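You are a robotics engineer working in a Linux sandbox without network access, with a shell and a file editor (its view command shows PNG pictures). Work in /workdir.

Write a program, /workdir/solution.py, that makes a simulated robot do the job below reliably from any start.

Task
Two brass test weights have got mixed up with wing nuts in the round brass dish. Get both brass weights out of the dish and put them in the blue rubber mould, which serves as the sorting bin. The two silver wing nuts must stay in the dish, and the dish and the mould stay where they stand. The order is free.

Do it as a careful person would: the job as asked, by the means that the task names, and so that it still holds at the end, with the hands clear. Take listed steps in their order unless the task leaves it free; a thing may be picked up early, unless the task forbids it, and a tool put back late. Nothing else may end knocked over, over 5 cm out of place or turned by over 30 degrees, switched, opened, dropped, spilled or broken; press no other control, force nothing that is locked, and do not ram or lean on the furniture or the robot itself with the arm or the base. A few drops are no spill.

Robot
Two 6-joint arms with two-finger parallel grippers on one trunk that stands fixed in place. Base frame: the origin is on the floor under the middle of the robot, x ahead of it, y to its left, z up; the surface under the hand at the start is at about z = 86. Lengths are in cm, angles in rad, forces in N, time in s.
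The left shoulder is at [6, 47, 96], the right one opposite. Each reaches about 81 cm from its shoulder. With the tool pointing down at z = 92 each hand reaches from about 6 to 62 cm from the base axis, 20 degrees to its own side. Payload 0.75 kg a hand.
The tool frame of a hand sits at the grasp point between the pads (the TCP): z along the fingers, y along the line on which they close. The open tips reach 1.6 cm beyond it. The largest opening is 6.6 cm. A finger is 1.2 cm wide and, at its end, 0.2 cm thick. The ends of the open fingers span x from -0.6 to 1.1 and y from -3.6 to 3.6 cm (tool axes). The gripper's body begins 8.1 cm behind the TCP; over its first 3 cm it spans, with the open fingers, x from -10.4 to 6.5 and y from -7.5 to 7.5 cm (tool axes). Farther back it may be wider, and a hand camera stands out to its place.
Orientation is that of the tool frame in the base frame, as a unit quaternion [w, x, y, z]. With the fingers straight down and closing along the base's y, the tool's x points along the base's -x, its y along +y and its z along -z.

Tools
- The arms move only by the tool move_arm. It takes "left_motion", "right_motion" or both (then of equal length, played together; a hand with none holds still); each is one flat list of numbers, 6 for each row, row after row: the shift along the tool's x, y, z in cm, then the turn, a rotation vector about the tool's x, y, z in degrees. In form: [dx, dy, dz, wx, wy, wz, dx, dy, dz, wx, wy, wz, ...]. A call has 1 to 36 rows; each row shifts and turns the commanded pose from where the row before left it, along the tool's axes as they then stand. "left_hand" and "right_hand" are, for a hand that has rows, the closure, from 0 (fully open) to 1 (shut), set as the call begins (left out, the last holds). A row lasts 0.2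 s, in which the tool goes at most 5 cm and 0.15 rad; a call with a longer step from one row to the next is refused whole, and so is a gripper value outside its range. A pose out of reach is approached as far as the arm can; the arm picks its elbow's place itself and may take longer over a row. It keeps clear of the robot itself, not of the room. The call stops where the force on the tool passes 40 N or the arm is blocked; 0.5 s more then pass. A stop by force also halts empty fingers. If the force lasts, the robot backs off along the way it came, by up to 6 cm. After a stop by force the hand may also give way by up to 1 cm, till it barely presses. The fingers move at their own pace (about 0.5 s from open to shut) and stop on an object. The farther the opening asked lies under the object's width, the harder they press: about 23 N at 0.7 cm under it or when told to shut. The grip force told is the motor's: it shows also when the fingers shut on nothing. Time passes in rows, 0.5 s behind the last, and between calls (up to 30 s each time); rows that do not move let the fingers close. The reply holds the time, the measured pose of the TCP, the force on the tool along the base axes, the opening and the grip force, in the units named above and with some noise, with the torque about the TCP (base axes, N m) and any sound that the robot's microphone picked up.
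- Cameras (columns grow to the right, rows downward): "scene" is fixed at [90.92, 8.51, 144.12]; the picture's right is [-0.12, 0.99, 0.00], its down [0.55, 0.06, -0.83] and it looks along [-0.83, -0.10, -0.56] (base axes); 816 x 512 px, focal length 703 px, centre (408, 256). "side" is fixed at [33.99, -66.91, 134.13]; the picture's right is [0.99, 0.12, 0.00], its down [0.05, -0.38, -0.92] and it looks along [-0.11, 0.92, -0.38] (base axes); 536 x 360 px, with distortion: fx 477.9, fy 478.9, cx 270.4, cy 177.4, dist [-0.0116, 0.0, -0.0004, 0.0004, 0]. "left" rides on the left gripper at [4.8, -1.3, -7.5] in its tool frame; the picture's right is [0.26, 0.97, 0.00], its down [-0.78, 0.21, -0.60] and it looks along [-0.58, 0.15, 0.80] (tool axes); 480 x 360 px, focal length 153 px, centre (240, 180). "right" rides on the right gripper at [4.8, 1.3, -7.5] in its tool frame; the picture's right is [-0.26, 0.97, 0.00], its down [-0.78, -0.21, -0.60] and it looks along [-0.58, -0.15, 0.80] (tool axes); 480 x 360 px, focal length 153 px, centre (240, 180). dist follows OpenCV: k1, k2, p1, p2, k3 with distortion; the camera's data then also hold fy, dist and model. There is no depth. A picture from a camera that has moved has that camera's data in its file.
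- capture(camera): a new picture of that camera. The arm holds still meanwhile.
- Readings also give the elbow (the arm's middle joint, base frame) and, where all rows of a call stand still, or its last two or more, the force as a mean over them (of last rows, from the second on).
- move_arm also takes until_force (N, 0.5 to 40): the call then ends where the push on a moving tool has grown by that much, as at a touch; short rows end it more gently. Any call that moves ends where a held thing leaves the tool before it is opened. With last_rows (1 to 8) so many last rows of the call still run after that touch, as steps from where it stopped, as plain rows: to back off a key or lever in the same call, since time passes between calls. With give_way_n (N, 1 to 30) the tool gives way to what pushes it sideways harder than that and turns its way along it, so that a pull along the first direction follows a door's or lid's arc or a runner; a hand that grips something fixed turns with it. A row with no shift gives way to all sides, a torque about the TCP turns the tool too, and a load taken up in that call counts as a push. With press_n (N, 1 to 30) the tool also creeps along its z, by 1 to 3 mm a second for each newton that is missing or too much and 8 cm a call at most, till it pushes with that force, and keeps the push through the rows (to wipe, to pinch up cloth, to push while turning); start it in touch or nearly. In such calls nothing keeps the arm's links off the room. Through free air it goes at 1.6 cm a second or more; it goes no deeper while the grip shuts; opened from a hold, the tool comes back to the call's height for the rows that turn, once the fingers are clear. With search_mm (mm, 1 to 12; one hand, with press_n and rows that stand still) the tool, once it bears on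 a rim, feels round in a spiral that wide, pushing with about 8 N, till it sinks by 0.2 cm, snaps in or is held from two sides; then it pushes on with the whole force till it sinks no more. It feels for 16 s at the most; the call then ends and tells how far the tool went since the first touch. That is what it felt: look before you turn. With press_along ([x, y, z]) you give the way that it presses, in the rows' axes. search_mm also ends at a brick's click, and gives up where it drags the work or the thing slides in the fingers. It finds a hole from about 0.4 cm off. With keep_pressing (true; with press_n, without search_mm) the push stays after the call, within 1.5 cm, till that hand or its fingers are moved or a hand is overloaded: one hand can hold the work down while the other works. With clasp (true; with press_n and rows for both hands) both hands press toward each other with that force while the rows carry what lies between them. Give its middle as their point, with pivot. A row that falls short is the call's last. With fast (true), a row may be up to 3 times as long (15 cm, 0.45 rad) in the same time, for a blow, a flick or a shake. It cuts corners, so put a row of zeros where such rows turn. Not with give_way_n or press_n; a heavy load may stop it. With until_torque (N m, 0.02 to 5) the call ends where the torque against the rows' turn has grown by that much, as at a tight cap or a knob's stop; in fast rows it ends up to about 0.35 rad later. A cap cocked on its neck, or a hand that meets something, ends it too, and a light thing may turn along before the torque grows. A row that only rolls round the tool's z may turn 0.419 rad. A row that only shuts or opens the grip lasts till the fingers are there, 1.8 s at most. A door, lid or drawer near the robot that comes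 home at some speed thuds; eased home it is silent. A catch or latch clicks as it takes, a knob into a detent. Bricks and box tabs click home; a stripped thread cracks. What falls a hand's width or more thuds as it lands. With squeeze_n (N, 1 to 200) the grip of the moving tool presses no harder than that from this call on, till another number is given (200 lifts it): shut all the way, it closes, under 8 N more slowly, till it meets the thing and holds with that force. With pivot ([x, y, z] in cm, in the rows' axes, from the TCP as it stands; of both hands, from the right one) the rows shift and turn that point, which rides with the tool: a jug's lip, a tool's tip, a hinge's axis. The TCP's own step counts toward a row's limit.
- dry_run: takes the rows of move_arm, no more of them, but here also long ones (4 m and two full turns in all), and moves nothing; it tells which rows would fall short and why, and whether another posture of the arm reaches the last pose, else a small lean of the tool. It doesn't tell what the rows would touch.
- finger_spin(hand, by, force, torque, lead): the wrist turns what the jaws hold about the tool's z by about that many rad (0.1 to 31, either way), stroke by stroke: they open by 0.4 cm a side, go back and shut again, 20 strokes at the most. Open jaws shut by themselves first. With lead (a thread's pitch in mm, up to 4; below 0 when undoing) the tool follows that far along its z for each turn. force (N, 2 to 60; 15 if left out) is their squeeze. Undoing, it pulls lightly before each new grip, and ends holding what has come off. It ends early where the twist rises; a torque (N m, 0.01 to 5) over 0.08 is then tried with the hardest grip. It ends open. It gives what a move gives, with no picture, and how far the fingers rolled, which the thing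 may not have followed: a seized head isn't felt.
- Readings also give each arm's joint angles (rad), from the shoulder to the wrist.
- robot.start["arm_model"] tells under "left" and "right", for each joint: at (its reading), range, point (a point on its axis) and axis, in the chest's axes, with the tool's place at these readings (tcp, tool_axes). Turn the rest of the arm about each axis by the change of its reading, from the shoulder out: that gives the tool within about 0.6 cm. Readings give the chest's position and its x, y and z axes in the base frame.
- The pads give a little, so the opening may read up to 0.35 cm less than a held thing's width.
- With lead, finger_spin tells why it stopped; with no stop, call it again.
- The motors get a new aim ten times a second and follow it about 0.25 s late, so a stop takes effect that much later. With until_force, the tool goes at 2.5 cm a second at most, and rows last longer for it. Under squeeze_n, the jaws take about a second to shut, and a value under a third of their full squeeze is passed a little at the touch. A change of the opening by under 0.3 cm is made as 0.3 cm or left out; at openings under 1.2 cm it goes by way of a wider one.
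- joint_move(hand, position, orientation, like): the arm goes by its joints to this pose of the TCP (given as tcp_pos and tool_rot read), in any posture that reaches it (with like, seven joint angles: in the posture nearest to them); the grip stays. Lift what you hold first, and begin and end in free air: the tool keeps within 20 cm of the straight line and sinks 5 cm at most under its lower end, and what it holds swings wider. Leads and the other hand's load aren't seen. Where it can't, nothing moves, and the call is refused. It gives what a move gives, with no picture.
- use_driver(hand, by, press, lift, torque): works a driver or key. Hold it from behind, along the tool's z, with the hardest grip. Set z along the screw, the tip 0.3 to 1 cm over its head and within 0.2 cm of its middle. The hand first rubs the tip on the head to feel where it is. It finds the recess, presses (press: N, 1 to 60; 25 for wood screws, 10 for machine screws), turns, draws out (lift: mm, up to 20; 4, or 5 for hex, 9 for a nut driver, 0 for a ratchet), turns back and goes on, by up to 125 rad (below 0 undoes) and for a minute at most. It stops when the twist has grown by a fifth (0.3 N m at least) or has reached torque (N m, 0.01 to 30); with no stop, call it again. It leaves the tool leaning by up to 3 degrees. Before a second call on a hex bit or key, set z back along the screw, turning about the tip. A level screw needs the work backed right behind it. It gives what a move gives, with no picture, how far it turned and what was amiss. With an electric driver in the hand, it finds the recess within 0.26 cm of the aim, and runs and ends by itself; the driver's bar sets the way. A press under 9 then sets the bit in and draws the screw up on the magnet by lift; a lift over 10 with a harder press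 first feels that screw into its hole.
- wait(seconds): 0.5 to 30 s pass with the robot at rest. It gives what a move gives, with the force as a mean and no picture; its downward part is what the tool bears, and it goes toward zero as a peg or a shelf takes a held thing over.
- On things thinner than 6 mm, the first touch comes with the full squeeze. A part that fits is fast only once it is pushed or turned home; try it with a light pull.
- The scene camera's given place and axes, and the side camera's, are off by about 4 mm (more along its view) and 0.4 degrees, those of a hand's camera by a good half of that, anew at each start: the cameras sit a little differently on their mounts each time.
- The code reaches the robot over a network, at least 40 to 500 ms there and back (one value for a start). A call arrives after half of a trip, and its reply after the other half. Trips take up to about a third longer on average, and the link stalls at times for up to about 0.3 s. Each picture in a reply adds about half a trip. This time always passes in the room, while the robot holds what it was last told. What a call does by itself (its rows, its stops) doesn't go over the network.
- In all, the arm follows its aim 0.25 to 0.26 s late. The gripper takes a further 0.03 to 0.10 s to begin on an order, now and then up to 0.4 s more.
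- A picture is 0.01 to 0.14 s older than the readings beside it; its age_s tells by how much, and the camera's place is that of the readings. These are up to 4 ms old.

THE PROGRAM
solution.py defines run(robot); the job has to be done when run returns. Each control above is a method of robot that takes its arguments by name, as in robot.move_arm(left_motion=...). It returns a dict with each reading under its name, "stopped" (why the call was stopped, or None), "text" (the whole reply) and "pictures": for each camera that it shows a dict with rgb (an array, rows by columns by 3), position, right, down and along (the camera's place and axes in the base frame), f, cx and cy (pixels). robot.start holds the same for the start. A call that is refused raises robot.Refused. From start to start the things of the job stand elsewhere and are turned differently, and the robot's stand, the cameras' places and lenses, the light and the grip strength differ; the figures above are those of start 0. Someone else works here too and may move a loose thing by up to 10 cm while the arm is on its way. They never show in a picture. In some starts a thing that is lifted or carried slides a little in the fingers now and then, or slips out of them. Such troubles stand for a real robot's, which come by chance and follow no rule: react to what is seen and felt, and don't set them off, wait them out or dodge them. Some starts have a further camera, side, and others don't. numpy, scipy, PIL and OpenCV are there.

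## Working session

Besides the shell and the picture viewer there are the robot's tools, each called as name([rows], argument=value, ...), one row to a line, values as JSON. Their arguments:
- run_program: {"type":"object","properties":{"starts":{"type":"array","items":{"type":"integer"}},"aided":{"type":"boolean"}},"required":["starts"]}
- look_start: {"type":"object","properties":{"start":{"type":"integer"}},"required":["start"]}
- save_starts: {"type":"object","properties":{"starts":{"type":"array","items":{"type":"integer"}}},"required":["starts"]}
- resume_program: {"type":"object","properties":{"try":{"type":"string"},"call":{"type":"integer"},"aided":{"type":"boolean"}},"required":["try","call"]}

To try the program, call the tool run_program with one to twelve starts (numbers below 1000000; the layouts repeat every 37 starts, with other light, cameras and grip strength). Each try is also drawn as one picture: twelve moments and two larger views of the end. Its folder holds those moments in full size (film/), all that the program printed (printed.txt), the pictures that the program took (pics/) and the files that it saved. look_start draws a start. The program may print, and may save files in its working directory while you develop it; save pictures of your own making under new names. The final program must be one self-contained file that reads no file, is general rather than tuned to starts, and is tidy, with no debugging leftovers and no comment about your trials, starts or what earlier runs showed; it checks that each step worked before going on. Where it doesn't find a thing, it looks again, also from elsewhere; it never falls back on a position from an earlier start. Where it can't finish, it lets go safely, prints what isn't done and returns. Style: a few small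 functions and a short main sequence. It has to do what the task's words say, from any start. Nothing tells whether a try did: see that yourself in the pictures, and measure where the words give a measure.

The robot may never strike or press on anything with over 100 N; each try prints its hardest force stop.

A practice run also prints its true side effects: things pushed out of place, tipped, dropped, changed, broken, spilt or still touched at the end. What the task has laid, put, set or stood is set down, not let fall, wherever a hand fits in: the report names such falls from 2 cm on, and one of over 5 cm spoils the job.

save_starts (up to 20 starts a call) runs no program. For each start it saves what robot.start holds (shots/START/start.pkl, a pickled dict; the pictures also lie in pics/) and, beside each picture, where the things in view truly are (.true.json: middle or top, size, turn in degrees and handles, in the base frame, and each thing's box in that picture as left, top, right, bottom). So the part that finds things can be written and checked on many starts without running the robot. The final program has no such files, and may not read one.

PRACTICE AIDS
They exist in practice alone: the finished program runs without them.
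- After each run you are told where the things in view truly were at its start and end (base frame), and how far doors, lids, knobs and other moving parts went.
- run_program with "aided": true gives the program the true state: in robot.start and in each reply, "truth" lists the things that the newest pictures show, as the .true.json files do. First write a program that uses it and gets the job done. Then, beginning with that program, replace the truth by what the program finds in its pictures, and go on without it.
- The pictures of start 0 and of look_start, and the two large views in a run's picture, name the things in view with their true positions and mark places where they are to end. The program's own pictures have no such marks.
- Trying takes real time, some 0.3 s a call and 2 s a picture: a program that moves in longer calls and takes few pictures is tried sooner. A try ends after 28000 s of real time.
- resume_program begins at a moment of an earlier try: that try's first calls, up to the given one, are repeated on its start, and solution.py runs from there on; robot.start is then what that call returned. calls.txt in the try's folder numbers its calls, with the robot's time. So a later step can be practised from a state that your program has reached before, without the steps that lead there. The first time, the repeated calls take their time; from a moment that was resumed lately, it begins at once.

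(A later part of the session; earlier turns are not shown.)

```bash
cd /workdir && grep -v "      err\|      dish\|      mould\|handover\|      track" runs/049_start2/dbg.txt | sed 's/ -> .*//' | cut -c1-170 | grep -v "at +6.5\|at +3.0\|   hold\|at +1.0\|found.*small\|found.*large\|set down\|ROUTE" | tail -n +18 | head -110
```

```text
TRIP small [57.12 -6.26 87.49] [-0. -0.  1.]
    trip left to None cost 35.7: [11. 52.  1.] [ 0.92 -1.    0.77] gap -0.30 floor 2.64 tall 0.0 stretch 58.7 bend 0.55 pos [57.   -6.17 90.69]
    trip right to None cost 6.0: [-4. 28.  1.] [1.7  1.16 0.42] gap 2.01 floor 2.27 tall 0.0 stretch 57.0 bend 0.92 pos [57.09 -6.29 90.48]
      found [0.89, 0.89] one nut [ 57.05 -10.95  87.25] [-1.   -0.02 -0.  ]
    trip right to None cost 5.6: [-6. 27. -0.] [1.66 1.25 0.41] gap 1.92 floor 2.36 tall 0.0 stretch 56.8 bend 0.94 pos [56.92 -6.46 90.57]
    at +0.0: [56.78 -6.59 88.81] stretch 56.47 t 64.2
    miss [ 0.13  0.13 -0.06]
    gripped 2.08 span 2.10 held [ 0.48 -0.05  1.33] [-0.44  0.   -0.9 ]
SETBACK HARNESS dropped it over the dish
  inspect dish [55.08 -9.15 86.4 ] right -0.9 missing ['large', 'small']
      found [0.67, 0.67] one nut [51.78 -6.09 87.25] [-1.    0.05 -0.  ]
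      found [0.39] other nut [52.81 -3.87 87.25] [-0.38  0.92  0.  ]
TRIP large [ 52.08 -12.47  87.68] [-0. -0.  1.]
    trip left to None cost 47.1: [-15.  57.   3.] [ 0.79 -1.    0.7 ] gap -0.40 floor 3.09 tall 0.0 stretch 59.1 bend 0.48 pos [ 51.97 -12.2   91.07]
    trip right to None cost 16.0: [19.  8. -0.] [ 1.21 -1.    0.53] gap 0.29 floor 2.82 tall 0.0 stretch 57.5 bend 1.38 pos [ 52.31 -12.12  90.92]
    trip left to [39. -9. 86.] cost 46.9: [-15.  57.   1.] [ 0.76 -1.    0.7 ] gap -0.40 floor 3.10 tall 0.0 stretch 59.1 bend 0.47 pos [ 51.97 -12.2   91.08]
    trip left to None cost 1.8: [ 1. 25.  1.] [1.67 1.97 0.41] gap 2.87 floor 2.73 tall 0.0 stretch 57.0 bend 0.96 pos [38.92 -8.94 90.54]
    trip right to None cost 6.3: [-17.  18.   2.] [1.64 1.43 0.42] gap 6.07 floor 2.74 tall 0.0 stretch 45.6 bend 0.78 pos [38.99 -8.89 90.54]
    trip right to [39. -9. 86.] cost 13.9: [19.  5.  0.] [ 1.27 -1.    0.53] gap 0.34 floor 2.83 tall 0.0 stretch 58.2 bend 1.45 pos [ 52.33 -12.1   90.9 ]
    trip left to None cost 1.9: [ 0. 25. -1.] [1.7  1.98 0.41] gap 2.86 floor 2.73 tall 0.0 stretch 57.0 bend 0.96 pos [38.98 -8.99 90.54]
    trip right to None cost 6.2: [-15.  23.  -1.] [1.64 1.61 0.43] gap 5.74 floor 2.74 tall 0.0 stretch 45.6 bend 0.78 pos [39.05 -8.94 90.54]
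      found [0.93, 0.93] one nut [52.04 -6.45 87.25] [ 1.   -0.03  0.  ]
    trip right to None cost 16.1: [24.  8.  2.] [ 1.33 -1.    0.48] gap 0.18 floor 2.70 tall 0.0 stretch 57.6 bend 1.36 pos [ 52.62 -12.42  90.81]
      hidden
    at +0.0: [ 52.34 -12.26  90.65] stretch 57.11 t 113.1
      hidden
    miss [ 0.07  0.1  -0.09]
    gripped 0.86 span 0.92 held [ 0.9  -0.06  3.05] [-0.13  0.03 -0.99]
SETBACK HARNESS dropped it over the dish
  inspect None [ 46.61 -14.78  95.89] right -0.9 missing ['large', 'small']
  inspect None [ 40.68 -13.45  87.29] right -0.9 missing ['large', 'small']
  inspect dish [54.68 -8.77 86.4 ] right -0.9 missing ['small']
      found [0.57, 0.57] one nut [51.92 -6.37 87.25] [ 1.   -0.04 -0.  ]
      found [0.37] other nut [52.06 -4.79 87.25] [-0.56  0.83 -0.  ]
TRIP large [ 40.67 -13.63  87.28] [-0.93  0.37 -0.  ]
    trip left to None cost 8.6: [36. 41. -9.] [1.7  0.97 0.84] gap 3.74 floor 0.23 tall 0.0 stretch 58.1 bend 0.76 pos [ 40.37 -13.3   88.36]
    trip right to None cost 8.5: [-65.  18.   3.] [1.57 0.96 0.65] gap 4.55 floor 0.43 tall 0.0 stretch 45.9 bend 0.96 pos [ 40.77 -13.74  88.34]
    trip right to None cost 8.3: [-61.  18.   4.] [1.63 0.97 0.6 ] gap 4.84 floor 0.37 tall 0.0 stretch 45.5 bend 0.93 pos [ 40.72 -13.56  88.3 ]
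    at +0.0: [ 40.79 -13.41  88.39] stretch 45.69 t 151.2
    miss [-0.    0.17  0.07]
    gripped 2.48 span 2.51 held [ 0.36 -0.16  1.04] [ 0.95  0.01 -0.31]
    at +0.0: [42.09  5.56 90.09] stretch 58.30 t 166.8
    release at [42.21  5.65 89.  ] [-0.06 -1.   -0.07] fall 1.19
  inspect mould [43.73  5.62 86.5 ] right 0.0 missing []
TRIP small [58.18 -9.11 87.51] [ 0.17  0.99 -0.  ]
    trip right to None cost 17.9: [ 45.  14. -21.] [1.06 0.73 0.74] gap 0.57 floor 0.03 tall 0.0 stretch 56.6 bend 1.00 pos [57.77 -8.7  88.72]
    trip right to [37. -7. 86.] cost 7.6: [ 44.   9. -21.] [1.09 0.79 0.56] gap 0.65 floor -0.06 tall 0.0 stretch 57.7 bend 1.12 pos [57.81 -8.74 88.6 ]
    trip left to None cost 5.3: [-62.  23.   7.] [1.59 0.91 0.63] gap 1.32 floor 0.15 tall 0.0 stretch 58.1 bend 1.20 pos [36.52 -7.47 88.2 ]
    trip right to None cost 10.9: [ 4. 24.  0.] [1.7  0.85 0.5 ] gap 6.30 floor 0.40 tall 0.0 stretch 42.4 bend 0.62 pos [36.51 -7.74 88.22]
      found [0.89, 0.89] one nut [51.8  -6.58 87.25] [ 1. -0. -0.]
    trip right to None cost 19.1: [ 48.  17. -24.] [1.06 0.71 0.87] gap 0.43 floor 0.14 tall 0.0 stretch 55.8 bend 0.86 pos [58.24 -8.89 88.89]
    at +0.0: [58.07 -8.72 88.51] stretch 55.72 t 196.2
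    at +0.0: [58.03 -8.88 88.78] stretch 55.66 t 197.2
    miss [-0.2  -0.24  0.19]
    gripped 2.08 span 2.13 held [ 0.57 -0.09  1.52] [-0.96  0.01  0.27]
    at +0.0: [48.87  8.84 90.  ] stretch 59.48 t 215.2
    release at [49.07  9.04 88.61] [0.63 0.62 0.46] fall 0.63
  inspect mould [46.93  7.44 86.5 ] right 0.0 missing []
  inspect dish [54.7  -8.73 86.4 ] right 0.0 missing []
      found [0.87, 0.87] one nut [52.11 -6.37 87.25] [-1.    0.02 -0.  ]
      found [0.33] other nut [53.8  -4.61 87.25] [-0.76  0.65  0.  ]
  inspect dish [55.09 -8.59 86.4 ] right 0.9 missing []
      found [0.82, 0.82] one nut [52.07 -6.55 87.25] [ 1.   -0.04 -0.  ]
  inspect dish [54.98 -8.71 86.4 ] right -0.9 missing []
      found [0.53, 0.53] one nut [51.84 -6.07 87.25] [-1.    0.03 -0.  ]
      found [0.39] other nut [52.38 -4.65 87.25] [ 0.59 -0.81  0.  ]
  inspect dish [54.84 -8.43 86.4 ] right 0.0 missing []
      found [0.84, 0.84] one nut [52.1  -6.3  87.25] [ 1.   -0.02  0.  ]
  inspect dish [55.1  -8.55 86.4 ] right 0.9 missing []
      found [0.84, 0.84] one nut [52.09 -6.56 87.25] [ 1.   -0.04 -0.  ]
      found [0.36] other nut [51.28 -5.19 87.25] [-0.89 -0.45 -0.  ]
  inspect dish [55.   -8.72 86.4 ] right -0.9 missing []
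      found [0.6, 0.6] one nut [51.83 -6.12 87.25] [-1.    0.04 -0.  ]
      found [0.4] other nut [52.36 -4.69 87.25] [-0.6  0.8 -0. ]
    PINCH [52.36 -4.69 87.25] [-0.6  0.8 -0. ] right cost 22.5 [-1.07  0.27  3.2   0.15 -0.33] gap -0.22 floor 0.46 tall 0.0 stretch 58.8 bend 1.26 one nut 0.27 other nut
      found [0.77, 0.77] one nut [51.96 -6.31 87.25] [-1.    0.08  0.  ]
      found [0.49] other nut [52.35 -4.82 87.25] [ 0.6 -0.8  0. ]
      found [0.51, 0.51] one nut [52.14 -6.46 87.25] [ 1.   -0.06  0.  ]
      found [0.43, 0.43] one nut [51.76 -6.41 87.24] [-1.    0.02  0.  ]
    at +0.0: [53.09 -6.48 88.75] stretch 58.32 t 272.8
      found [0.39, 0.39] one nut [54.27 -5.44 87.26] [ 0.74  0.67 -0.  ]
    pinched 0.0
  inspect dish [54.54 -8.49 86.4 ] right 0.0 missing []
      found [0.5, 0.5] one nut [50.5  -6.62 87.25] [-0.56 -0.83  0.  ]
      found [0.44] other nut [51.76 -5.22 87.25] [-0.46  0.89  0.  ]
    PINCH [50.5  -6.62 87.25] [-0.56 -0.83  0.  ] right cost 34.0 [-0.39  0.06  2.1   0.15  0.52] gap -0.46 floor 0.63 tall 0.0 stretch 58.5 bend 1.40 one nut 0.19 pos [5
      found [0.66, 0.66] one nut [50.4  -6.56 87.25] [ 0.59  0.81 -0.  ]
      found [0.4] other nut [51.79 -4.53 87.25] [ 0.77 -0.63 -0.  ]
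    at +0.0: [49.98 -7.83 89.18] stretch 58.11 t 301.5
    pinched 0.0
  inspect dish [53.79 -7.79 86.4 ] right 0.9 missing []
      found [0.73, 0.73] one nut [49.41 -5.71 87.25] [-0.74 -0.68 -0.  ]
    SLIDE [53.36 -7.61 86.4 ] to [54.76 -8.81 86.4 ]
  inspect dish [53.36 -7.61 86.4 ] right -0.9 missing []
    PINCH [50.32 -6.47 87.25] [-0.74 -0.68 -0.  ] right cost 29.6 [-0.64  0.01  2.29  0.15  0.76] gap -0.38 floor 0.64 tall 0.0 stretch 58.5 bend 1.42 one nut 0.18 pos [4
      found [0.73, 0.73] one nut [50.36 -6.3  87.25] [ 0.72  0.69 -0.  ]
      found [0.32] other nut [52.04 -4.68 87.25] [ 0.76 -0.65 -0.  ]
    at +0.0: [49.5  -7.86 88.84] stretch 57.58 t 353.7
    pinched 0.0
```

View /workdir/runs/049_start2/film.png

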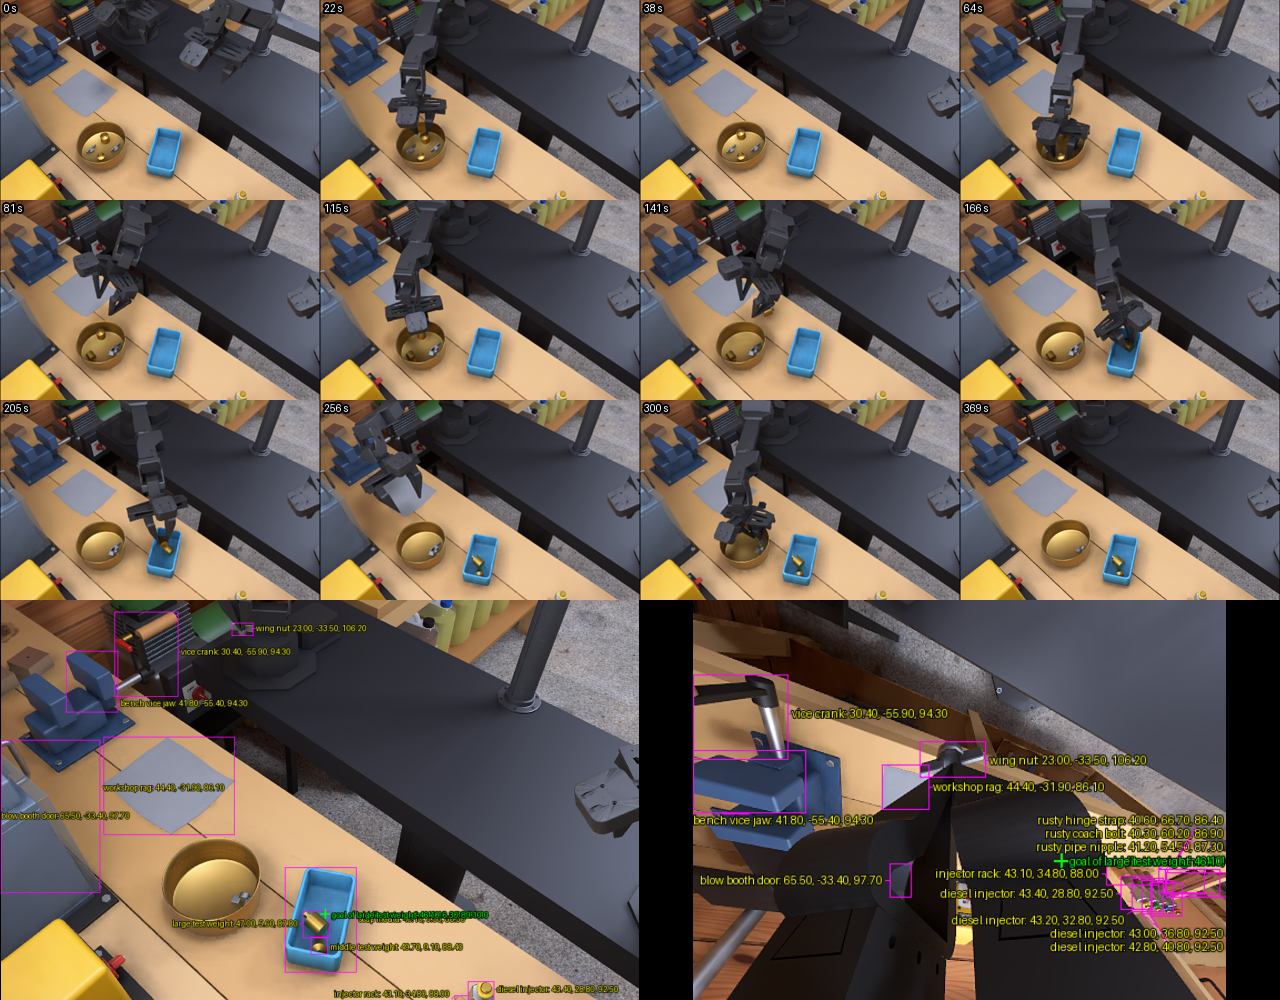

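```bash
cd /workdir && wc -l dev/main.py && tail -40 runs/049_start2/dbg.txt; ls runs | tail -20
```

```text
1451 dev/main.py
      err [ 0.26 -0.16  0.33]
    at +0.0: [49.98 -7.83 89.18] stretch 58.11 t 301.5
      dish [53.79 -7.79] level -0.25 [0.7 0.2] score 0.73
    pinched 0.0
      err [-0.21  0.27 -0.63]
    at +6.5: [49.72 -7.96 95.18] stretch 57.52 t 307.5
  inspect dish [53.79 -7.79 86.4 ] right 0.9 missing []
      dish [53.36 -7.61] level -0.18 [1.1 0.1] score 1.05
      found [0.73, 0.73] one nut [49.41 -5.71 87.25] [-0.74 -0.68 -0.  ]
    SLIDE [53.36 -7.61 86.4 ] to [54.76 -8.81 86.4 ]
      err [-0.37  0.32 -0.24]
      err [-0.03  0.06 -0.2 ]
      err [0.15 0.17 0.01]
      err [-0.22  0.19  0.02]
      err [-0.35 -0.2  -0.61]
      err [-0.11  0.16  0.04]
      err [-0.05 -0.16  0.33]
    at +6.5: [47.99 -3.28 98.62] stretch 57.45 t 331.9
  inspect dish [53.36 -7.61 86.4 ] right -0.9 missing []
      dish [54.27 -8.37] level -0.31 [1.5 0.9] score 0.99
    PINCH [50.32 -6.47 87.25] [-0.74 -0.68 -0.  ] right cost 29.6 [-0.64  0.01  2.29  0.15  0.76] gap -0.38 floor 0.64 tall 0.0 stretch 58.5 bend 1.42 one nut 0.18 pos [49.73 -7.59 88.83]
      err [ 0.12  0.11 -0.07]
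    at +6.5: [49.94 -8.44 95.19] stretch 57.33 t 347.7
      dish [54.36 -8.43] level -0.37 [2.6 0.3] score 1.09
      found [0.73, 0.73] one nut [50.36 -6.3  87.25] [ 0.72  0.69 -0.  ]
      found [0.32] other nut [52.04 -4.68 87.25] [ 0.76 -0.65 -0.  ]
      err [-0.08 -0.05 -0.15]
    at +3.0: [49.73 -7.91 91.64] stretch 57.74 t 349.4
      dish [54.37 -8.51] level -0.09 [2.  0.8] score 0.84
      err [0.28 0.02 0.51]
      err [0.28 0.02 0.5 ]
      err [ 0.17 -0.01 -0.09]
    at +1.0: [49.96 -7.66 89.73] stretch 58.20 t 352.4
      dish [54.11 -8.96] level -0.04 [0.3 1.4] score 0.73
      err [-0.02  0.09  0.01]
    at +0.0: [49.5  -7.86 88.84] stretch 57.58 t 353.7
      dish [53.56 -8.51] level 0.12 [0.4 1.9] score 0.58
    pinched 0.0
      err [-0.11 -0.17 -0.82]
    at +6.5: [49.43 -9.1  94.71] stretch 57.36 t 363.4
044_start250
044_start251
044_start252
044_start253
044_start254
044_start255
044_start256
044_start257
044_start258
044_start259
045_start257
046_start257
047_start254
048_start254
049_start10
049_start13
049_start17
049_start2
049_start32
049_start35
```

```bash
cd /workdir && sed -n 1,520p dev/main.py
```

```text
"""Sort the two brass weights out of the dish into the blue mould.

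Things are found by laying their outlines on the edges in the pictures. Each hand picture also
levels the arm's own pose against the dish or the mould. Lengths are in cm, angles in rad.
"""
import copy
from contextlib import suppress
from dataclasses import dataclass, replace

import cv2
import numpy as np
from scipy import ndimage
from scipy.spatial.transform import Rotation
import pickle  # DBG
np.set_printoptions(precision=2, suppress=True, linewidth=200)  # DBG
LOG, MOVES, TEXT = [], [], []  # DBG
def dbg(*a): TEXT.append(' '.join(map(str, a)))  # DBG

UP = np.array([0.0, 0.0, 1.0])
BENCH, TALLEST = 86.0, 100.0
WORK_MIDDLE, WORK_RADIUS = np.array([48.0, 0.0, BENCH]), 45.0
LOOKOUTS = [WORK_MIDDLE + [-3, y, 0] for y in (0, -14, 14, -28, 28)]  # over which a hand looks for what is lost
SIZES = {"large": (1.28, 2.55, 3.65), "small": (1.1, 2.2, 3.2)}  # radius, height of the body, whole height
NECK, KNOB = 0.33, 0.46  # radii
NUTS = ("one nut", "other nut")
GOOD_MATCH = 0.55

HANDS = ("left", "right")
ARM_LENGTH, HAND_LENGTH, FINGERTIP, FULL_OPENING = 60.6, 20.0, 1.6, 6.6
EASY_STRETCH, FULL_STRETCH = 57.5, 59.5  # from the shoulder to the wrist
# How far each joint's command has to lead it against friction, turning down and up, and how far that may vary.
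LEADS = np.array([(-3, -28, -10, -3, -6, -3), (3, 5, 10, 2, 6, 2)]) / 1000
LEAD_RANGE = np.array([12, 60, 30, 12, 16, 12]) / 1000
# Sections through a finger: tool z, least and greatest x, inner and outer face beyond the opening.
FINGER = np.array([(FINGERTIP, -0.05, 0.85, 0.0, 0.2), (-3.4, -1.9, 1.95, 0.45, 2.3),
                   (-5.3, -2.7, 2.8, 0.65, 2.55), (-6.4, -2.5, 2.6, 0.7, 2.6)])
TIPS = np.array([0.4, 0.0, FINGERTIP])  # midway between the fingertips
HOVER, HIGH = 6.5, TALLEST + 2.5
DESCENT = (HOVER, 3.0, 1.0, 0.0)
SIDES = (0.0, 0.9, -0.9)  # from which a hand looks at a place
HOPELESS, ATTEMPTS = 90.0, 20


class Setback(Exception):
    """A step did not work out, so the robot has to look and plan again."""


# ---------------------------------------------------------------- geometry

def unit(v):
    return v / (np.linalg.norm(v, axis=-1, keepdims=True) + 1e-9)


def dot(a, b):
    return (a * b).sum(-1)


def vec(x, y, z):
    return np.stack(np.broadcast_arrays(x, y, z), -1).astype(float)


def turned(rot, points):
    return (rot @ points[..., None])[..., 0]


def apart(a, b):
    return np.linalg.norm(a[..., :2] - b[..., :2], axis=-1)


def excess(value, limit):
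    """The square of how far a value lies above a limit."""
    return np.maximum(value - limit, 0) ** 2


def heading(angle):
    return vec(np.cos(angle), np.sin(angle), 0)


def ring(count):
    return np.linspace(0, 2 * np.pi, count, endpoint=False)


def grid(*values):
    return np.stack(np.meshgrid(*values, indexing="ij"), -1).reshape(-1, len(values)).astype(float)


def pairs(a, b):
    return np.c_[np.repeat(a, len(b), 0), np.tile(b.reshape(len(b), -1), (len(a), 1))]


def disc(middle, radius, step):
    offsets = grid(*[np.arange(-radius, radius + step, step)] * 2)
    return middle[:2] + offsets[np.linalg.norm(offsets, axis=1) <= radius]


def at_height(points, eye, z):
    """Where the lines of sight from the eye to the points pass the height z."""
    return points + (eye - points) * ((z - points[..., 2]) / (eye - points)[..., 2])[..., None]


def tool_rotation(yaw, pitch, roll=0.0):
    """Fingers down, with their tips swung out by pitch toward yaw, and to the side by roll."""
    return Rotation.from_euler("ZXY", vec(yaw, roll, np.pi - pitch)).as_matrix()


def way_out(rot):
    """The steepest way up between the fingers."""
    return unit(UP - rot[..., 2:, 1] * rot[..., 1])


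def turn_between(before, after):
    return Rotation.from_matrix(after @ before.T).as_rotvec()


def tilt_of(level):
    """A level is the error of a pose reading: height, tilt about x, tilt about y."""
    return Rotation.from_rotvec(vec(level[..., 1], level[..., 2], 0)).as_matrix()


# ---------------------------------------------------------------- shapes

def join(*parts):
    """An outline: points and the steps along it there, of no length where they are hidden."""
    points, steps = zip(*[np.broadcast_arrays(p, s * np.asarray(shown)[..., None]) for p, s, shown in parts])
    return np.concatenate(points, -2), np.concatenate(steps, -2)


def finger_points(width, depths):
    x0, x1, inner, outer = (np.interp(-depths, -FINGER[:, 0], FINGER[:, i]) for i in range(1, 5))
    one = np.stack([vec(x, width / 2 + y, depths) for x in (x0, x1) for y in (inner, outer)])
    return np.stack([one, one * [1, -1, 1]])


def opened(points, widths):
    """Points of the shut fingers, at each of the openings."""
    return points + np.sign(points) * vec(0, widths[:, None] / 2, 0)


PADS = grid((-0.1, 0.4, 0.9), (-0.05, 0.05), (FINGERTIP, FINGERTIP - 0.6))
FINGER_BACKS = finger_points(0, np.linspace(FINGERTIP, FINGER[-1, 0], 21))[:, 1::2].reshape(-1, 3)
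HAND_BAR = grid((-2, 2), np.linspace(-7.5, 7.5, 7), [-7.8])
HAND_BODY = np.r_[HAND_BAR, grid(np.linspace(-10.4, -4, 4), (-2.2, 2.2), [-8.5])]


class Vessel:
    """An open container with a rounded rectangle for its plan; the pose is x, y and, unless round, a turn."""

    def __init__(self, pose):
        self.pose, self.middle = pose, vec(*pose[:2], self.floor)
        self.axes = heading(pose[2:].sum() + np.array([0, np.pi / 2]))

    def outside(self, points):
        beyond = abs((points[..., :2] - self.pose[:2]) @ self.axes[:, :2].T) - self.half + self.corner
        return np.linalg.norm(np.maximum(beyond, 0), axis=-1) + np.minimum(beyond.max(-1), 0) - self.corner

    def contour(self, z, inset=0.0):
        out = heading(ring(40) + 0.01)[:, :2]
        plan = np.sign(out) * (self.half - self.corner) + (self.corner - inset) * out
        return plan @ self.axes + vec(*self.pose[:2], z)

    def hull(self):
        return np.r_[self.contour(BENCH), self.contour(self.rim)]


class Dish(Vessel):
    name, colour, turns = "dish", "brass", np.zeros((1, 0))
    half, corner, wall, floor, rim, floor_radius = np.array([6.8, 6.8]), 6.8, 0.15, 86.4, 91.6, 6.35

    @classmethod
    def outline(cls, poses, eye):
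        out = heading(ring(48))
        around = np.cross(UP, out)
        middle = vec(poses[:, :1], poses[:, 1:2], cls.rim)
        floor = middle + cls.floor_radius * out + (cls.floor - cls.rim) * UP
        return join((middle + cls.corner * out, around, True),
                    (floor, around, apart(at_height(floor, eye, cls.rim), middle) < cls.corner - cls.wall))


class Mould(Vessel):
    name, colour, turns = "mould", "blue", ring(20) / 2
    half, corner, wall, floor, rim = np.array([6.5, 3.75]), 1.0, 0.5, 86.5, 91.0

    @classmethod
    def outline(cls, poses, eye):
        long, short = heading(poses[:, 2:]), heading(poses[:, 2:] + np.pi / 2)
        middle = vec(poses[:, :1], poses[:, 1:2], BENCH)
        parts = []
        for out, along, (reach, length) in ((short, long, cls.half[::-1]), (long, short, cls.half)):
            for side in (out, -out):
                foot = middle + reach * side + np.arange(1 - length, length - 0.9)[:, None] * along
                top = foot + (cls.rim - BENCH) * UP
                parts += [(top, along, True), (top - cls.wall * side, along, True),
                          (foot, along, dot(side, eye - foot) > 0)]
        return join(*parts)


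@dataclass(eq=False)
class Thing:
    name: str
    middle: np.ndarray
    axis: np.ndarray
    score: float = 0.0

    @property
    def upright(self):
        return self.axis[2] > 0.7

    def moved(self, shift, rot=np.eye(3)):
        return replace(self, middle=turned(rot, self.middle) + shift, axis=turned(rot, self.axis))

    def in_hand(self, pos, rot):
        return self.moved(-pos).moved(0, np.swapaxes(rot, -1, -2))


class Nut(Thing):
    """A hub with two wings; middle is the top of the hub and axis runs along the wings."""
    hub, height, least_score = 0.7, 0.85, 0.4
    wing = np.array([(0.5, 0.55), (1.55, 0.8), (1.75, -0.1), (0.8, -0.35)])  # corners, along the axis and up

    def resting(self, floor):
        return replace(self, middle=vec(*self.middle[:2], floor + self.height), axis=unit(self.axis * [1, 1, 0]))

    def turn_to(self, axis):
        """The shortest turn that lays the wings along an axis."""
        return np.angle((axis @ self.axis + 1j * axis @ np.cross(UP, self.axis)) ** 2) / 2

    def hull(self):
        foot = self.hub * heading(ring(8)) - self.height * UP
        return self.middle + np.r_[foot, self.wing @ [self.axis, UP], self.wing @ [-self.axis, UP]]

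    def gap(self, points):
        frame = np.transpose([self.axis, np.cross(UP, self.axis), UP])
        along, across, up = np.moveaxis((points - self.middle) @ frame, -1, 0)
        wings = np.maximum(np.hypot(np.maximum(abs(along) - 1.65, 0), across) - 0.1, up - 0.85)
        return np.minimum(wings, np.maximum(np.hypot(along, across) - 0.8, up))

    def doubt(self, view, poses):
        """How far the top faces lack the colour of silver."""
        along, up = np.array([(-1.4, -0.9, 0, 0, 0.9, 1.4), (0.75, 0.65, 0, 0, 0.65, 0.75)])[..., None]
        tops = poses[:, None, :3] + along * unit(poses[:, None, 3:]) + up * UP
        return 0.6 * view.shows(~view.masks["silver"], tops).mean(1)

    def outline(self, poses, eye):
        middle, axis = poses[:, None, :3], unit(poses[:, None, 3:])
        across = np.cross(UP, axis)
        out = np.cos(ring(16))[:, None] * axis + np.sin(ring(16))[:, None] * across
        top, around = middle + self.hub * out, self.hub * np.cross(UP, out) * np.pi / 8
        parts = [(top, around, abs(dot(out, across)) > 0.5),
                 (top - self.height * UP, around, dot(out, unit(eye - top)) > 0.2)]
        near = 0.1 * np.sign(dot(across, eye - middle))[..., None] * across
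        for way in (axis, -axis):
            corners = [middle + along * way + up * UP for along, up in self.wing]
            for i, face in ((0, near), (0, -near), (1, near), (2, near)):
                step = (corners[i + 1] - corners[i]) / 3
                parts.append((corners[i] + face + np.arange(0.5, 3)[:, None] * step, step, True))
        return join(*parts)


class Weight(Thing):
    """A cylinder with a knob; middle is that of the cylinder and axis points to the knob."""
    least_score = GOOD_MATCH

    def resting(self, floor):
        radius, body, _ = SIZES[self.name]
        height, axis = (body / 2, UP) if self.upright else (radius, unit(self.axis * [1, 1, 0]))
        return replace(self, middle=vec(*self.middle[:2], floor + height), axis=axis)

    def hull(self):
        radius, body, height = SIZES[self.name]
        axis = self.axis[..., None, :]
        across = unit(np.cross(axis, [0.5, 0.6, 0.7]))
        out = np.cos(ring(10))[:, None] * across + np.sin(ring(10))[:, None] * np.cross(axis, across)
        rings = [wide * out + (up - body / 2) * axis for wide, up in ((radius, 0), (radius, body), (0.5, height))]
        return self.middle[..., None, :] + np.concatenate(rings, -2)

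    def gap(self, points):
        radius, body, height = SIZES[self.name]
        along = (points - self.middle) @ self.axis
        out = np.sqrt(abs(dot(points - self.middle, points - self.middle) - along ** 2))
        return np.minimum(np.maximum(out - radius, abs(along) - body / 2),
                          np.maximum(out - 0.5, abs(along) - height + body / 2))

    def doubt(self, view, poses):
        """How far the body has the colour of a nut."""
        inside = poses[:, None, :3] + 0.7 * np.r_[np.eye(3), -np.eye(3)]
        return 0.3 * view.shows(view.masks["grey"], inside).mean(1) + 0.03 * (not self.upright)

    def outline(self, poses, eye):
        """The edges and, on a lying weight, the streaks of light that run along the polished cylinder."""
        radius, body, height = SIZES[self.name]
        axis = unit(poses[:, None, 3:])
        foot = poses[:, None, :3] - body / 2 * axis
        across = unit(np.cross(axis, eye - foot))
        near = np.cross(across, axis)
        eye_out, eye_up = dot(near, eye - foot), dot(axis, eye - foot)
        cos, sin = np.cos(ring(20)), np.sin(ring(20))
        out = cos[:, None] * near + sin[:, None] * across
        around = np.cross(axis, out) * np.pi / 10
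        side_shown, cone_shown = cos * eye_out > radius, 0.55 * cos * eye_out + eye_up > body
        knob_shown = (eye_up > body - 0.8 * eye_out) & ((cos > 0) | (eye_up > height))
        parts = [(foot + radius * out, radius * around, side_shown | (eye_up < 0)),
                 (foot + radius * out + body * axis, radius * around, side_shown | cone_shown),
                 (foot + KNOB * out + height * axis, KNOB * around, knob_shown)]
        profile = np.array([(0, radius), (body, radius), (body + 0.46, NECK), (height, KNOB)])
        for (start, wide), (rise, widening), count in zip(profile, np.diff(profile, axis=0), (6, 3, 2)):
            cosine = np.clip((wide + widening / rise * (eye_up - start)) / (eye_out + 1e-6), -1, 1)[..., None]
            shown = (abs(cosine[..., 0]) < 0.8) & ((start == 0) | (eye_up > body - 0.4 * eye_out))
            for side in (across, -across):
                limb = cosine * near + np.sqrt(1 - cosine ** 2) * side
                step = (widening * limb + rise * axis) / count
                parts.append((foot + wide * limb + start * axis + np.arange(0.5, count)[:, None] * step, step, shown))
        for share in () if self.upright else (0.2, 0.4, 0.6, 0.8):
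            streaks = foot + radius * out[:, cos > 0.5] + share * body * axis
            parts.append((streaks, 0.16 * body * axis, side_shown[:, cos > 0.5]))
        return join(*parts)


# ---------------------------------------------------------------- seeing

class View:
    """A picture with its camera. Pixels are complex numbers, column + 1j * row."""

    def __init__(self, picture):
        rgb, self.f = picture["rgb"], picture["f"]
        self.centre = complex(picture["cx"] - 0.5, picture["cy"] - 0.5)
        if "dist" in picture:
            lens = np.array([[self.f, 0, picture["cx"]], [0, picture["fy"], picture["cy"]], [0, 0, 1]])
            ideal = np.array([lens[0], [0, self.f, picture["cy"]], lens[2]])
            rgb = cv2.undistort(rgb, lens, np.array(picture["dist"], float), None, ideal)
        self.rgb = rgb
        self.eye = np.array(picture["position"], float)
        self.axes = np.array([picture["right"], picture["down"], picture["along"]], float)
        self.pivot, self.level, self.slack = self.eye, np.zeros(3), np.array([0.4, 0.007, 0.007])
        self.light = cv2.GaussianBlur(np.log(rgb.astype(np.float32) + 25), (0, 0), 0.8)
        slope = (cv2.Sobel(self.light, -1, 1, 0) + 1j * cv2.Sobel(self.light, -1, 0, 1)) / 8
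        size = np.linalg.norm(slope, axis=-1)
        field = (slope ** 2).sum(-1) / (size + 1e-4) / (cv2.GaussianBlur(size, (0, 0), 3) + 0.02)
        self.field = np.dstack([field.real, field.imag]).astype(np.float32)  # edges, by their doubled angle
        self.clear, self.blurred = np.ones(size.shape, np.float32), {}
        smooth = cv2.GaussianBlur(rgb, (0, 0), 1).astype(np.float32) / 255
        hue, saturation, value = cv2.split(cv2.cvtColor(smooth, cv2.COLOR_RGB2HSV))
        red, _, blue = cv2.split(smooth)
        self.masks = {"blue": (abs(hue - 200) < 17) & (saturation > 0.35) & (value > 0.15),
                      "brass": (abs(hue - 42) < 16) & (saturation > 0.5) & (value > 0.1),
                      "grey": (blue > 0.78 * red) & (red < 0.75),
                      "silver": ndimage.binary_dilation(rgb[..., 2] > 0.85 * rgb[..., 1], iterations=2)}

    def levelled(self, level):
        turn = tilt_of(level) @ tilt_of(self.level).T
        view = copy.copy(self)
        view.level, view.pivot = level, self.pivot + (level - self.level)[..., :1] * UP
        view.eye = view.pivot + turn @ (self.eye - self.pivot)
        view.axes = self.axes @ np.swapaxes(turn, -1, -2)
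        if level.ndim > 1:
            view.eye = view.eye[:, None]
        return view

    def without(self, mask, margin=2):
        view = copy.copy(self)
        view.clear = self.clear * (1 - cv2.dilate(np.float32(mask), np.ones((2 * margin + 1,) * 2)))
        view.blurred = {}
        return view

    def project(self, points):
        local = (points - self.eye) @ np.swapaxes(self.axes, -1, -2)
        return self.centre + self.f * (local[..., 0] + 1j * local[..., 1]) / np.maximum(local[..., 2], 1e-3)

    def cover(self, points):
        """The pixels that the convex hull of the points covers."""
        pixels = self.project(points.reshape(-1, 3))
        corners = np.clip(np.c_[pixels.real, pixels.imag], -3000, 3000).round().astype(np.int32)
        return cv2.fillConvexPoly(np.zeros_like(self.clear), cv2.convexHull(corners), 1) > 0

    def sample(self, image, pixels):
        block = np.pad(pixels.ravel(), (0, 1000 - pixels.size % 1000)).reshape(-1, 1000)
        x, y = (np.clip(part, -9, 9999).astype(np.float32) for part in (block.real, block.imag))
        values = cv2.remap(np.float32(image), x, y, cv2.INTER_LINEAR).reshape(block.size, -1)
        return values[:pixels.size].reshape(pixels.shape + image.shape[2:])

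    def shows(self, mask, points):
        return self.sample(mask * self.clear, self.project(points)) > 0.5

    def trace(self, outline):
        points, steps = outline
        pixels = self.project(points)
        along = self.project(points + 0.01 * steps) - pixels
        return pixels, 1j * np.exp(1j * np.angle(along)), np.minimum(100 * abs(along), 8)

    def edge(self, pixels, normals, blur):
        if blur not in self.blurred:
            field = self.field * self.clear[..., None]
            self.blurred[blur] = cv2.GaussianBlur(field, (0, 0), blur) * (1 + blur ** 2 / 2) ** 0.5
        field, doubled = self.sample(self.blurred[blur], pixels), normals ** 2
        return field[..., 0] * doubled.real + field[..., 1] * doubled.imag

    def evidence(self, outline, blur):
        """The summed edge strength along an outline, its length in view and its whole length."""
        pixels, normals, lengths = self.trace(outline)
        seen = lengths * self.sample(self.clear, pixels)
        return dot(np.minimum(self.edge(pixels, normals, blur), 1.2), seen), seen.sum(-1), lengths.sum(-1)

    def match(self, outline, blur, least):
        """Mean edge strength along an outline, marked down where under the least share of it is in view."""
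        total, seen, length = self.evidence(outline, blur)
        return total / np.maximum(seen, least * length + 1)


def likely_poses(view, outline, poses, blur, spacing, least):
    parts = np.array_split(poses, len(poses) // 1000 + 1)
    values = np.concatenate([view.match(outline(part, view.eye), blur, least) for part in parts])
    found = []
    while len(found) < 16 and np.isfinite(values.max()):
        found.append(poses[values.argmax()])
        values[np.linalg.norm(poses - found[-1], axis=1) < spacing] = -np.inf
    return np.array(found)


def align(view, outline, guesses, spread, widest, least, doubt=lambda poses: 0):
    """Pull each guess and the view's level onto the nearest edges; give the best level, pose and match."""
    def trace(states):
        seen = view.levelled(states[:, :3])
        return seen.trace(outline(states[:, 3:], seen.eye))

    first = pairs(view.level[None], guesses)
    states, stiffness = first.copy(), 1 / np.square(spread)
    for width in np.r_[np.geomspace(widest, 1, 4 + int(widest)), 1, 1]:
        pixels, normals, lengths = trace(states)
        offsets = np.linspace(-2, 2, 21) * width
        beside = pixels[..., None] + offsets * normals[..., None]
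        strength = view.edge(beside, normals[..., None], 0.6 if width < 4 else 1.5)
        pull = np.maximum(strength, 0) ** 3 * np.exp(-0.5 * (offsets / width) ** 2)
        shift = dot(pull, offsets) / (pull.sum(-1) + 1e-9)
        trust = lengths / 5 * np.minimum(pull.max(-1), 0.5) / (width ** 2 + 2 * shift ** 2)
        slopes = np.stack([((trace(states + step)[0] - pixels) / normals).real * 1e4
                           for step in 1e-4 * np.eye(len(spread))], 1)
        normal = slopes * trust[:, None] @ slopes.transpose(0, 2, 1) + np.diag(stiffness)
        push = dot(slopes, (trust * shift)[:, None]) - stiffness * (states - first)
        states += np.linalg.solve(normal, push[..., None])[..., 0]
    seen = view.levelled(states[:, :3])
    scores = seen.match(outline(states[:, 3:], seen.eye), 0.6, least) - doubt(states[:, 3:])
    return states[scores.argmax(), :3], states[scores.argmax(), 3:], scores.max()


RIGID = np.full(3, 1e-4)


def find_vessel(view, expected, reach):
    """The vessel within a reach of the expected one, or None, and the view levelled against it."""
    kind, places = type(expected), disc(expected.middle, reach, 0.6)
    mouths = places[:, None] + disc(np.zeros(2), kind.half[1], kind.half[1] / 3)
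    places = places[view.shows(view.masks[kind.colour], vec(mouths[..., 0], mouths[..., 1], kind.rim)).mean(1) > 0.15]
    if len(places):
        guesses = np.r_[[expected.pose], likely_poses(view, kind.outline, pairs(places, kind.turns), 5.0, 1.0, 0.4)]
        spread = np.r_[view.slack, 2, 2, 0.2][:3 + len(expected.pose)]
        level, pose, score = align(view, kind.outline, guesses, spread, 6, 0.4,
                                   lambda poses: 0.05 * np.minimum(apart(poses, expected.middle), 3))
        dbg(f"      {kind.name} {pose} level {level[0]:.2f} {np.degrees(level[1:]).round(1)} score {score:.2f}")  # DBG
        if score > GOOD_MATCH:
            return kind(pose), view.levelled(level)
    return None, view


def end_for_end(view, weight):
    """The weight with its knob at the other end, if it lies and the view speaks for that."""
    both_ways = pairs(weight.middle[None], np.outer((1, -1), weight.axis))
    total, seen, _ = view.evidence(weight.outline(both_ways, view.eye), 1.0)
    as_it_is, turned_round = total - 0.3 * seen
    return weight if weight.upright or turned_round < as_it_is + 2 else replace(weight, axis=-weight.axis)


def fit(view, model, places, floor):
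    """The best pose at any of the places for a thing that stands or lies as the model does."""
    middles = vec(*places.T, model.resting(floor).middle[2])
    poses = pairs(middles[view.shows(1, middles)], UP[None] if model.upright else heading(ring(18)))
    poses = poses[model.doubt(view, poses) < 0.25]
    if not len(poses):
        return model
    guesses = likely_poses(view, model.outline, poses, 1.5, 0.6, 0.8)
    spread = np.r_[RIGID, 0.5, 0.5, 0.1, [0.02] * 3 if model.upright else [0.2, 0.2, 0.03]]
    _, pose, score = align(view, model.outline, guesses, spread, 2, 0.8, lambda poses: model.doubt(view, poses))
    return end_for_end(view, replace(model, middle=pose[:3], axis=unit(pose[3:]), score=score))


def find_things(view, models, places, floor):
    """The things that are at any of the places, the clearest first, and of each name one at most."""
    fits = [fit(view, model, places, floor) for model in models]
    best = max(fits, key=lambda thing: thing.score, default=None)
    if best and best.score > 0.3: dbg("      found", [round(float(w.score), 2) for w in fits], best.name, best.middle, best.axis)  # DBG
    if not best or best.score < best.least_score:
        return []
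    others = [model for model in models if model.name != best.name]
    return [best] + find_things(view.without(view.cover(best.hull())), others, places, floor)


def find_weights(view, names, places, floor):
    return find_things(view, [Weight(name, UP, axis) for name in names for axis in (UP, heading(0))], places, floor)


def find_nuts(view, dish):
    return find_things(view, [Nut(name, UP, heading(0)) for name in NUTS], disc(dish.middle, 5.7, 0.33), dish.floor)


def track_weight(view, weight, slack, rise, lean):
    """The weight as this view shows it, close to where it is expected."""
    steps = np.arange(-slack, slack + 0.1, 0.2)
    axes = unit(weight.axis + np.outer([0] if weight.upright else [-0.3, 0, 0.3], np.cross(UP, weight.axis)))
    poses = pairs(weight.middle + grid(steps, steps, (-rise, 0, rise)), axes)
    guesses = likely_poses(view, weight.outline, poses, 1.5, 0.3, 0.6)
    _, pose, score = align(view, weight.outline, guesses, np.r_[RIGID, 0.5, 0.5, rise, [lean] * 3], 3, 0.6)
    dbg(f"      track {weight.name} by {pose[:3] - weight.middle} axis {unit(pose[3:])} score {score:.2f}")  # DBG
    return end_for_end(view, Weight(weight.name, pose[:3], unit(pose[3:]), score))


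def find_bench(view, seeds):
    """The pixels of the smooth, wood-coloured patches in which many of the seed points lie."""
    plain = cv2.medianBlur(view.rgb, 7).astype(np.float32)
    red, green, blue = cv2.split(plain)
    slope = np.linalg.norm(cv2.morphologyEx(np.log(plain + 25), cv2.MORPH_GRADIENT, np.ones((3, 3))), axis=-1)
    wood = (red > 100) & (red > 0.97 * green) & (green > np.where(red < 235, 1.12, 1.02) * blue)
    patches, count = ndimage.label(wood & (slope < 0.13) & (view.clear > 0.5))
```

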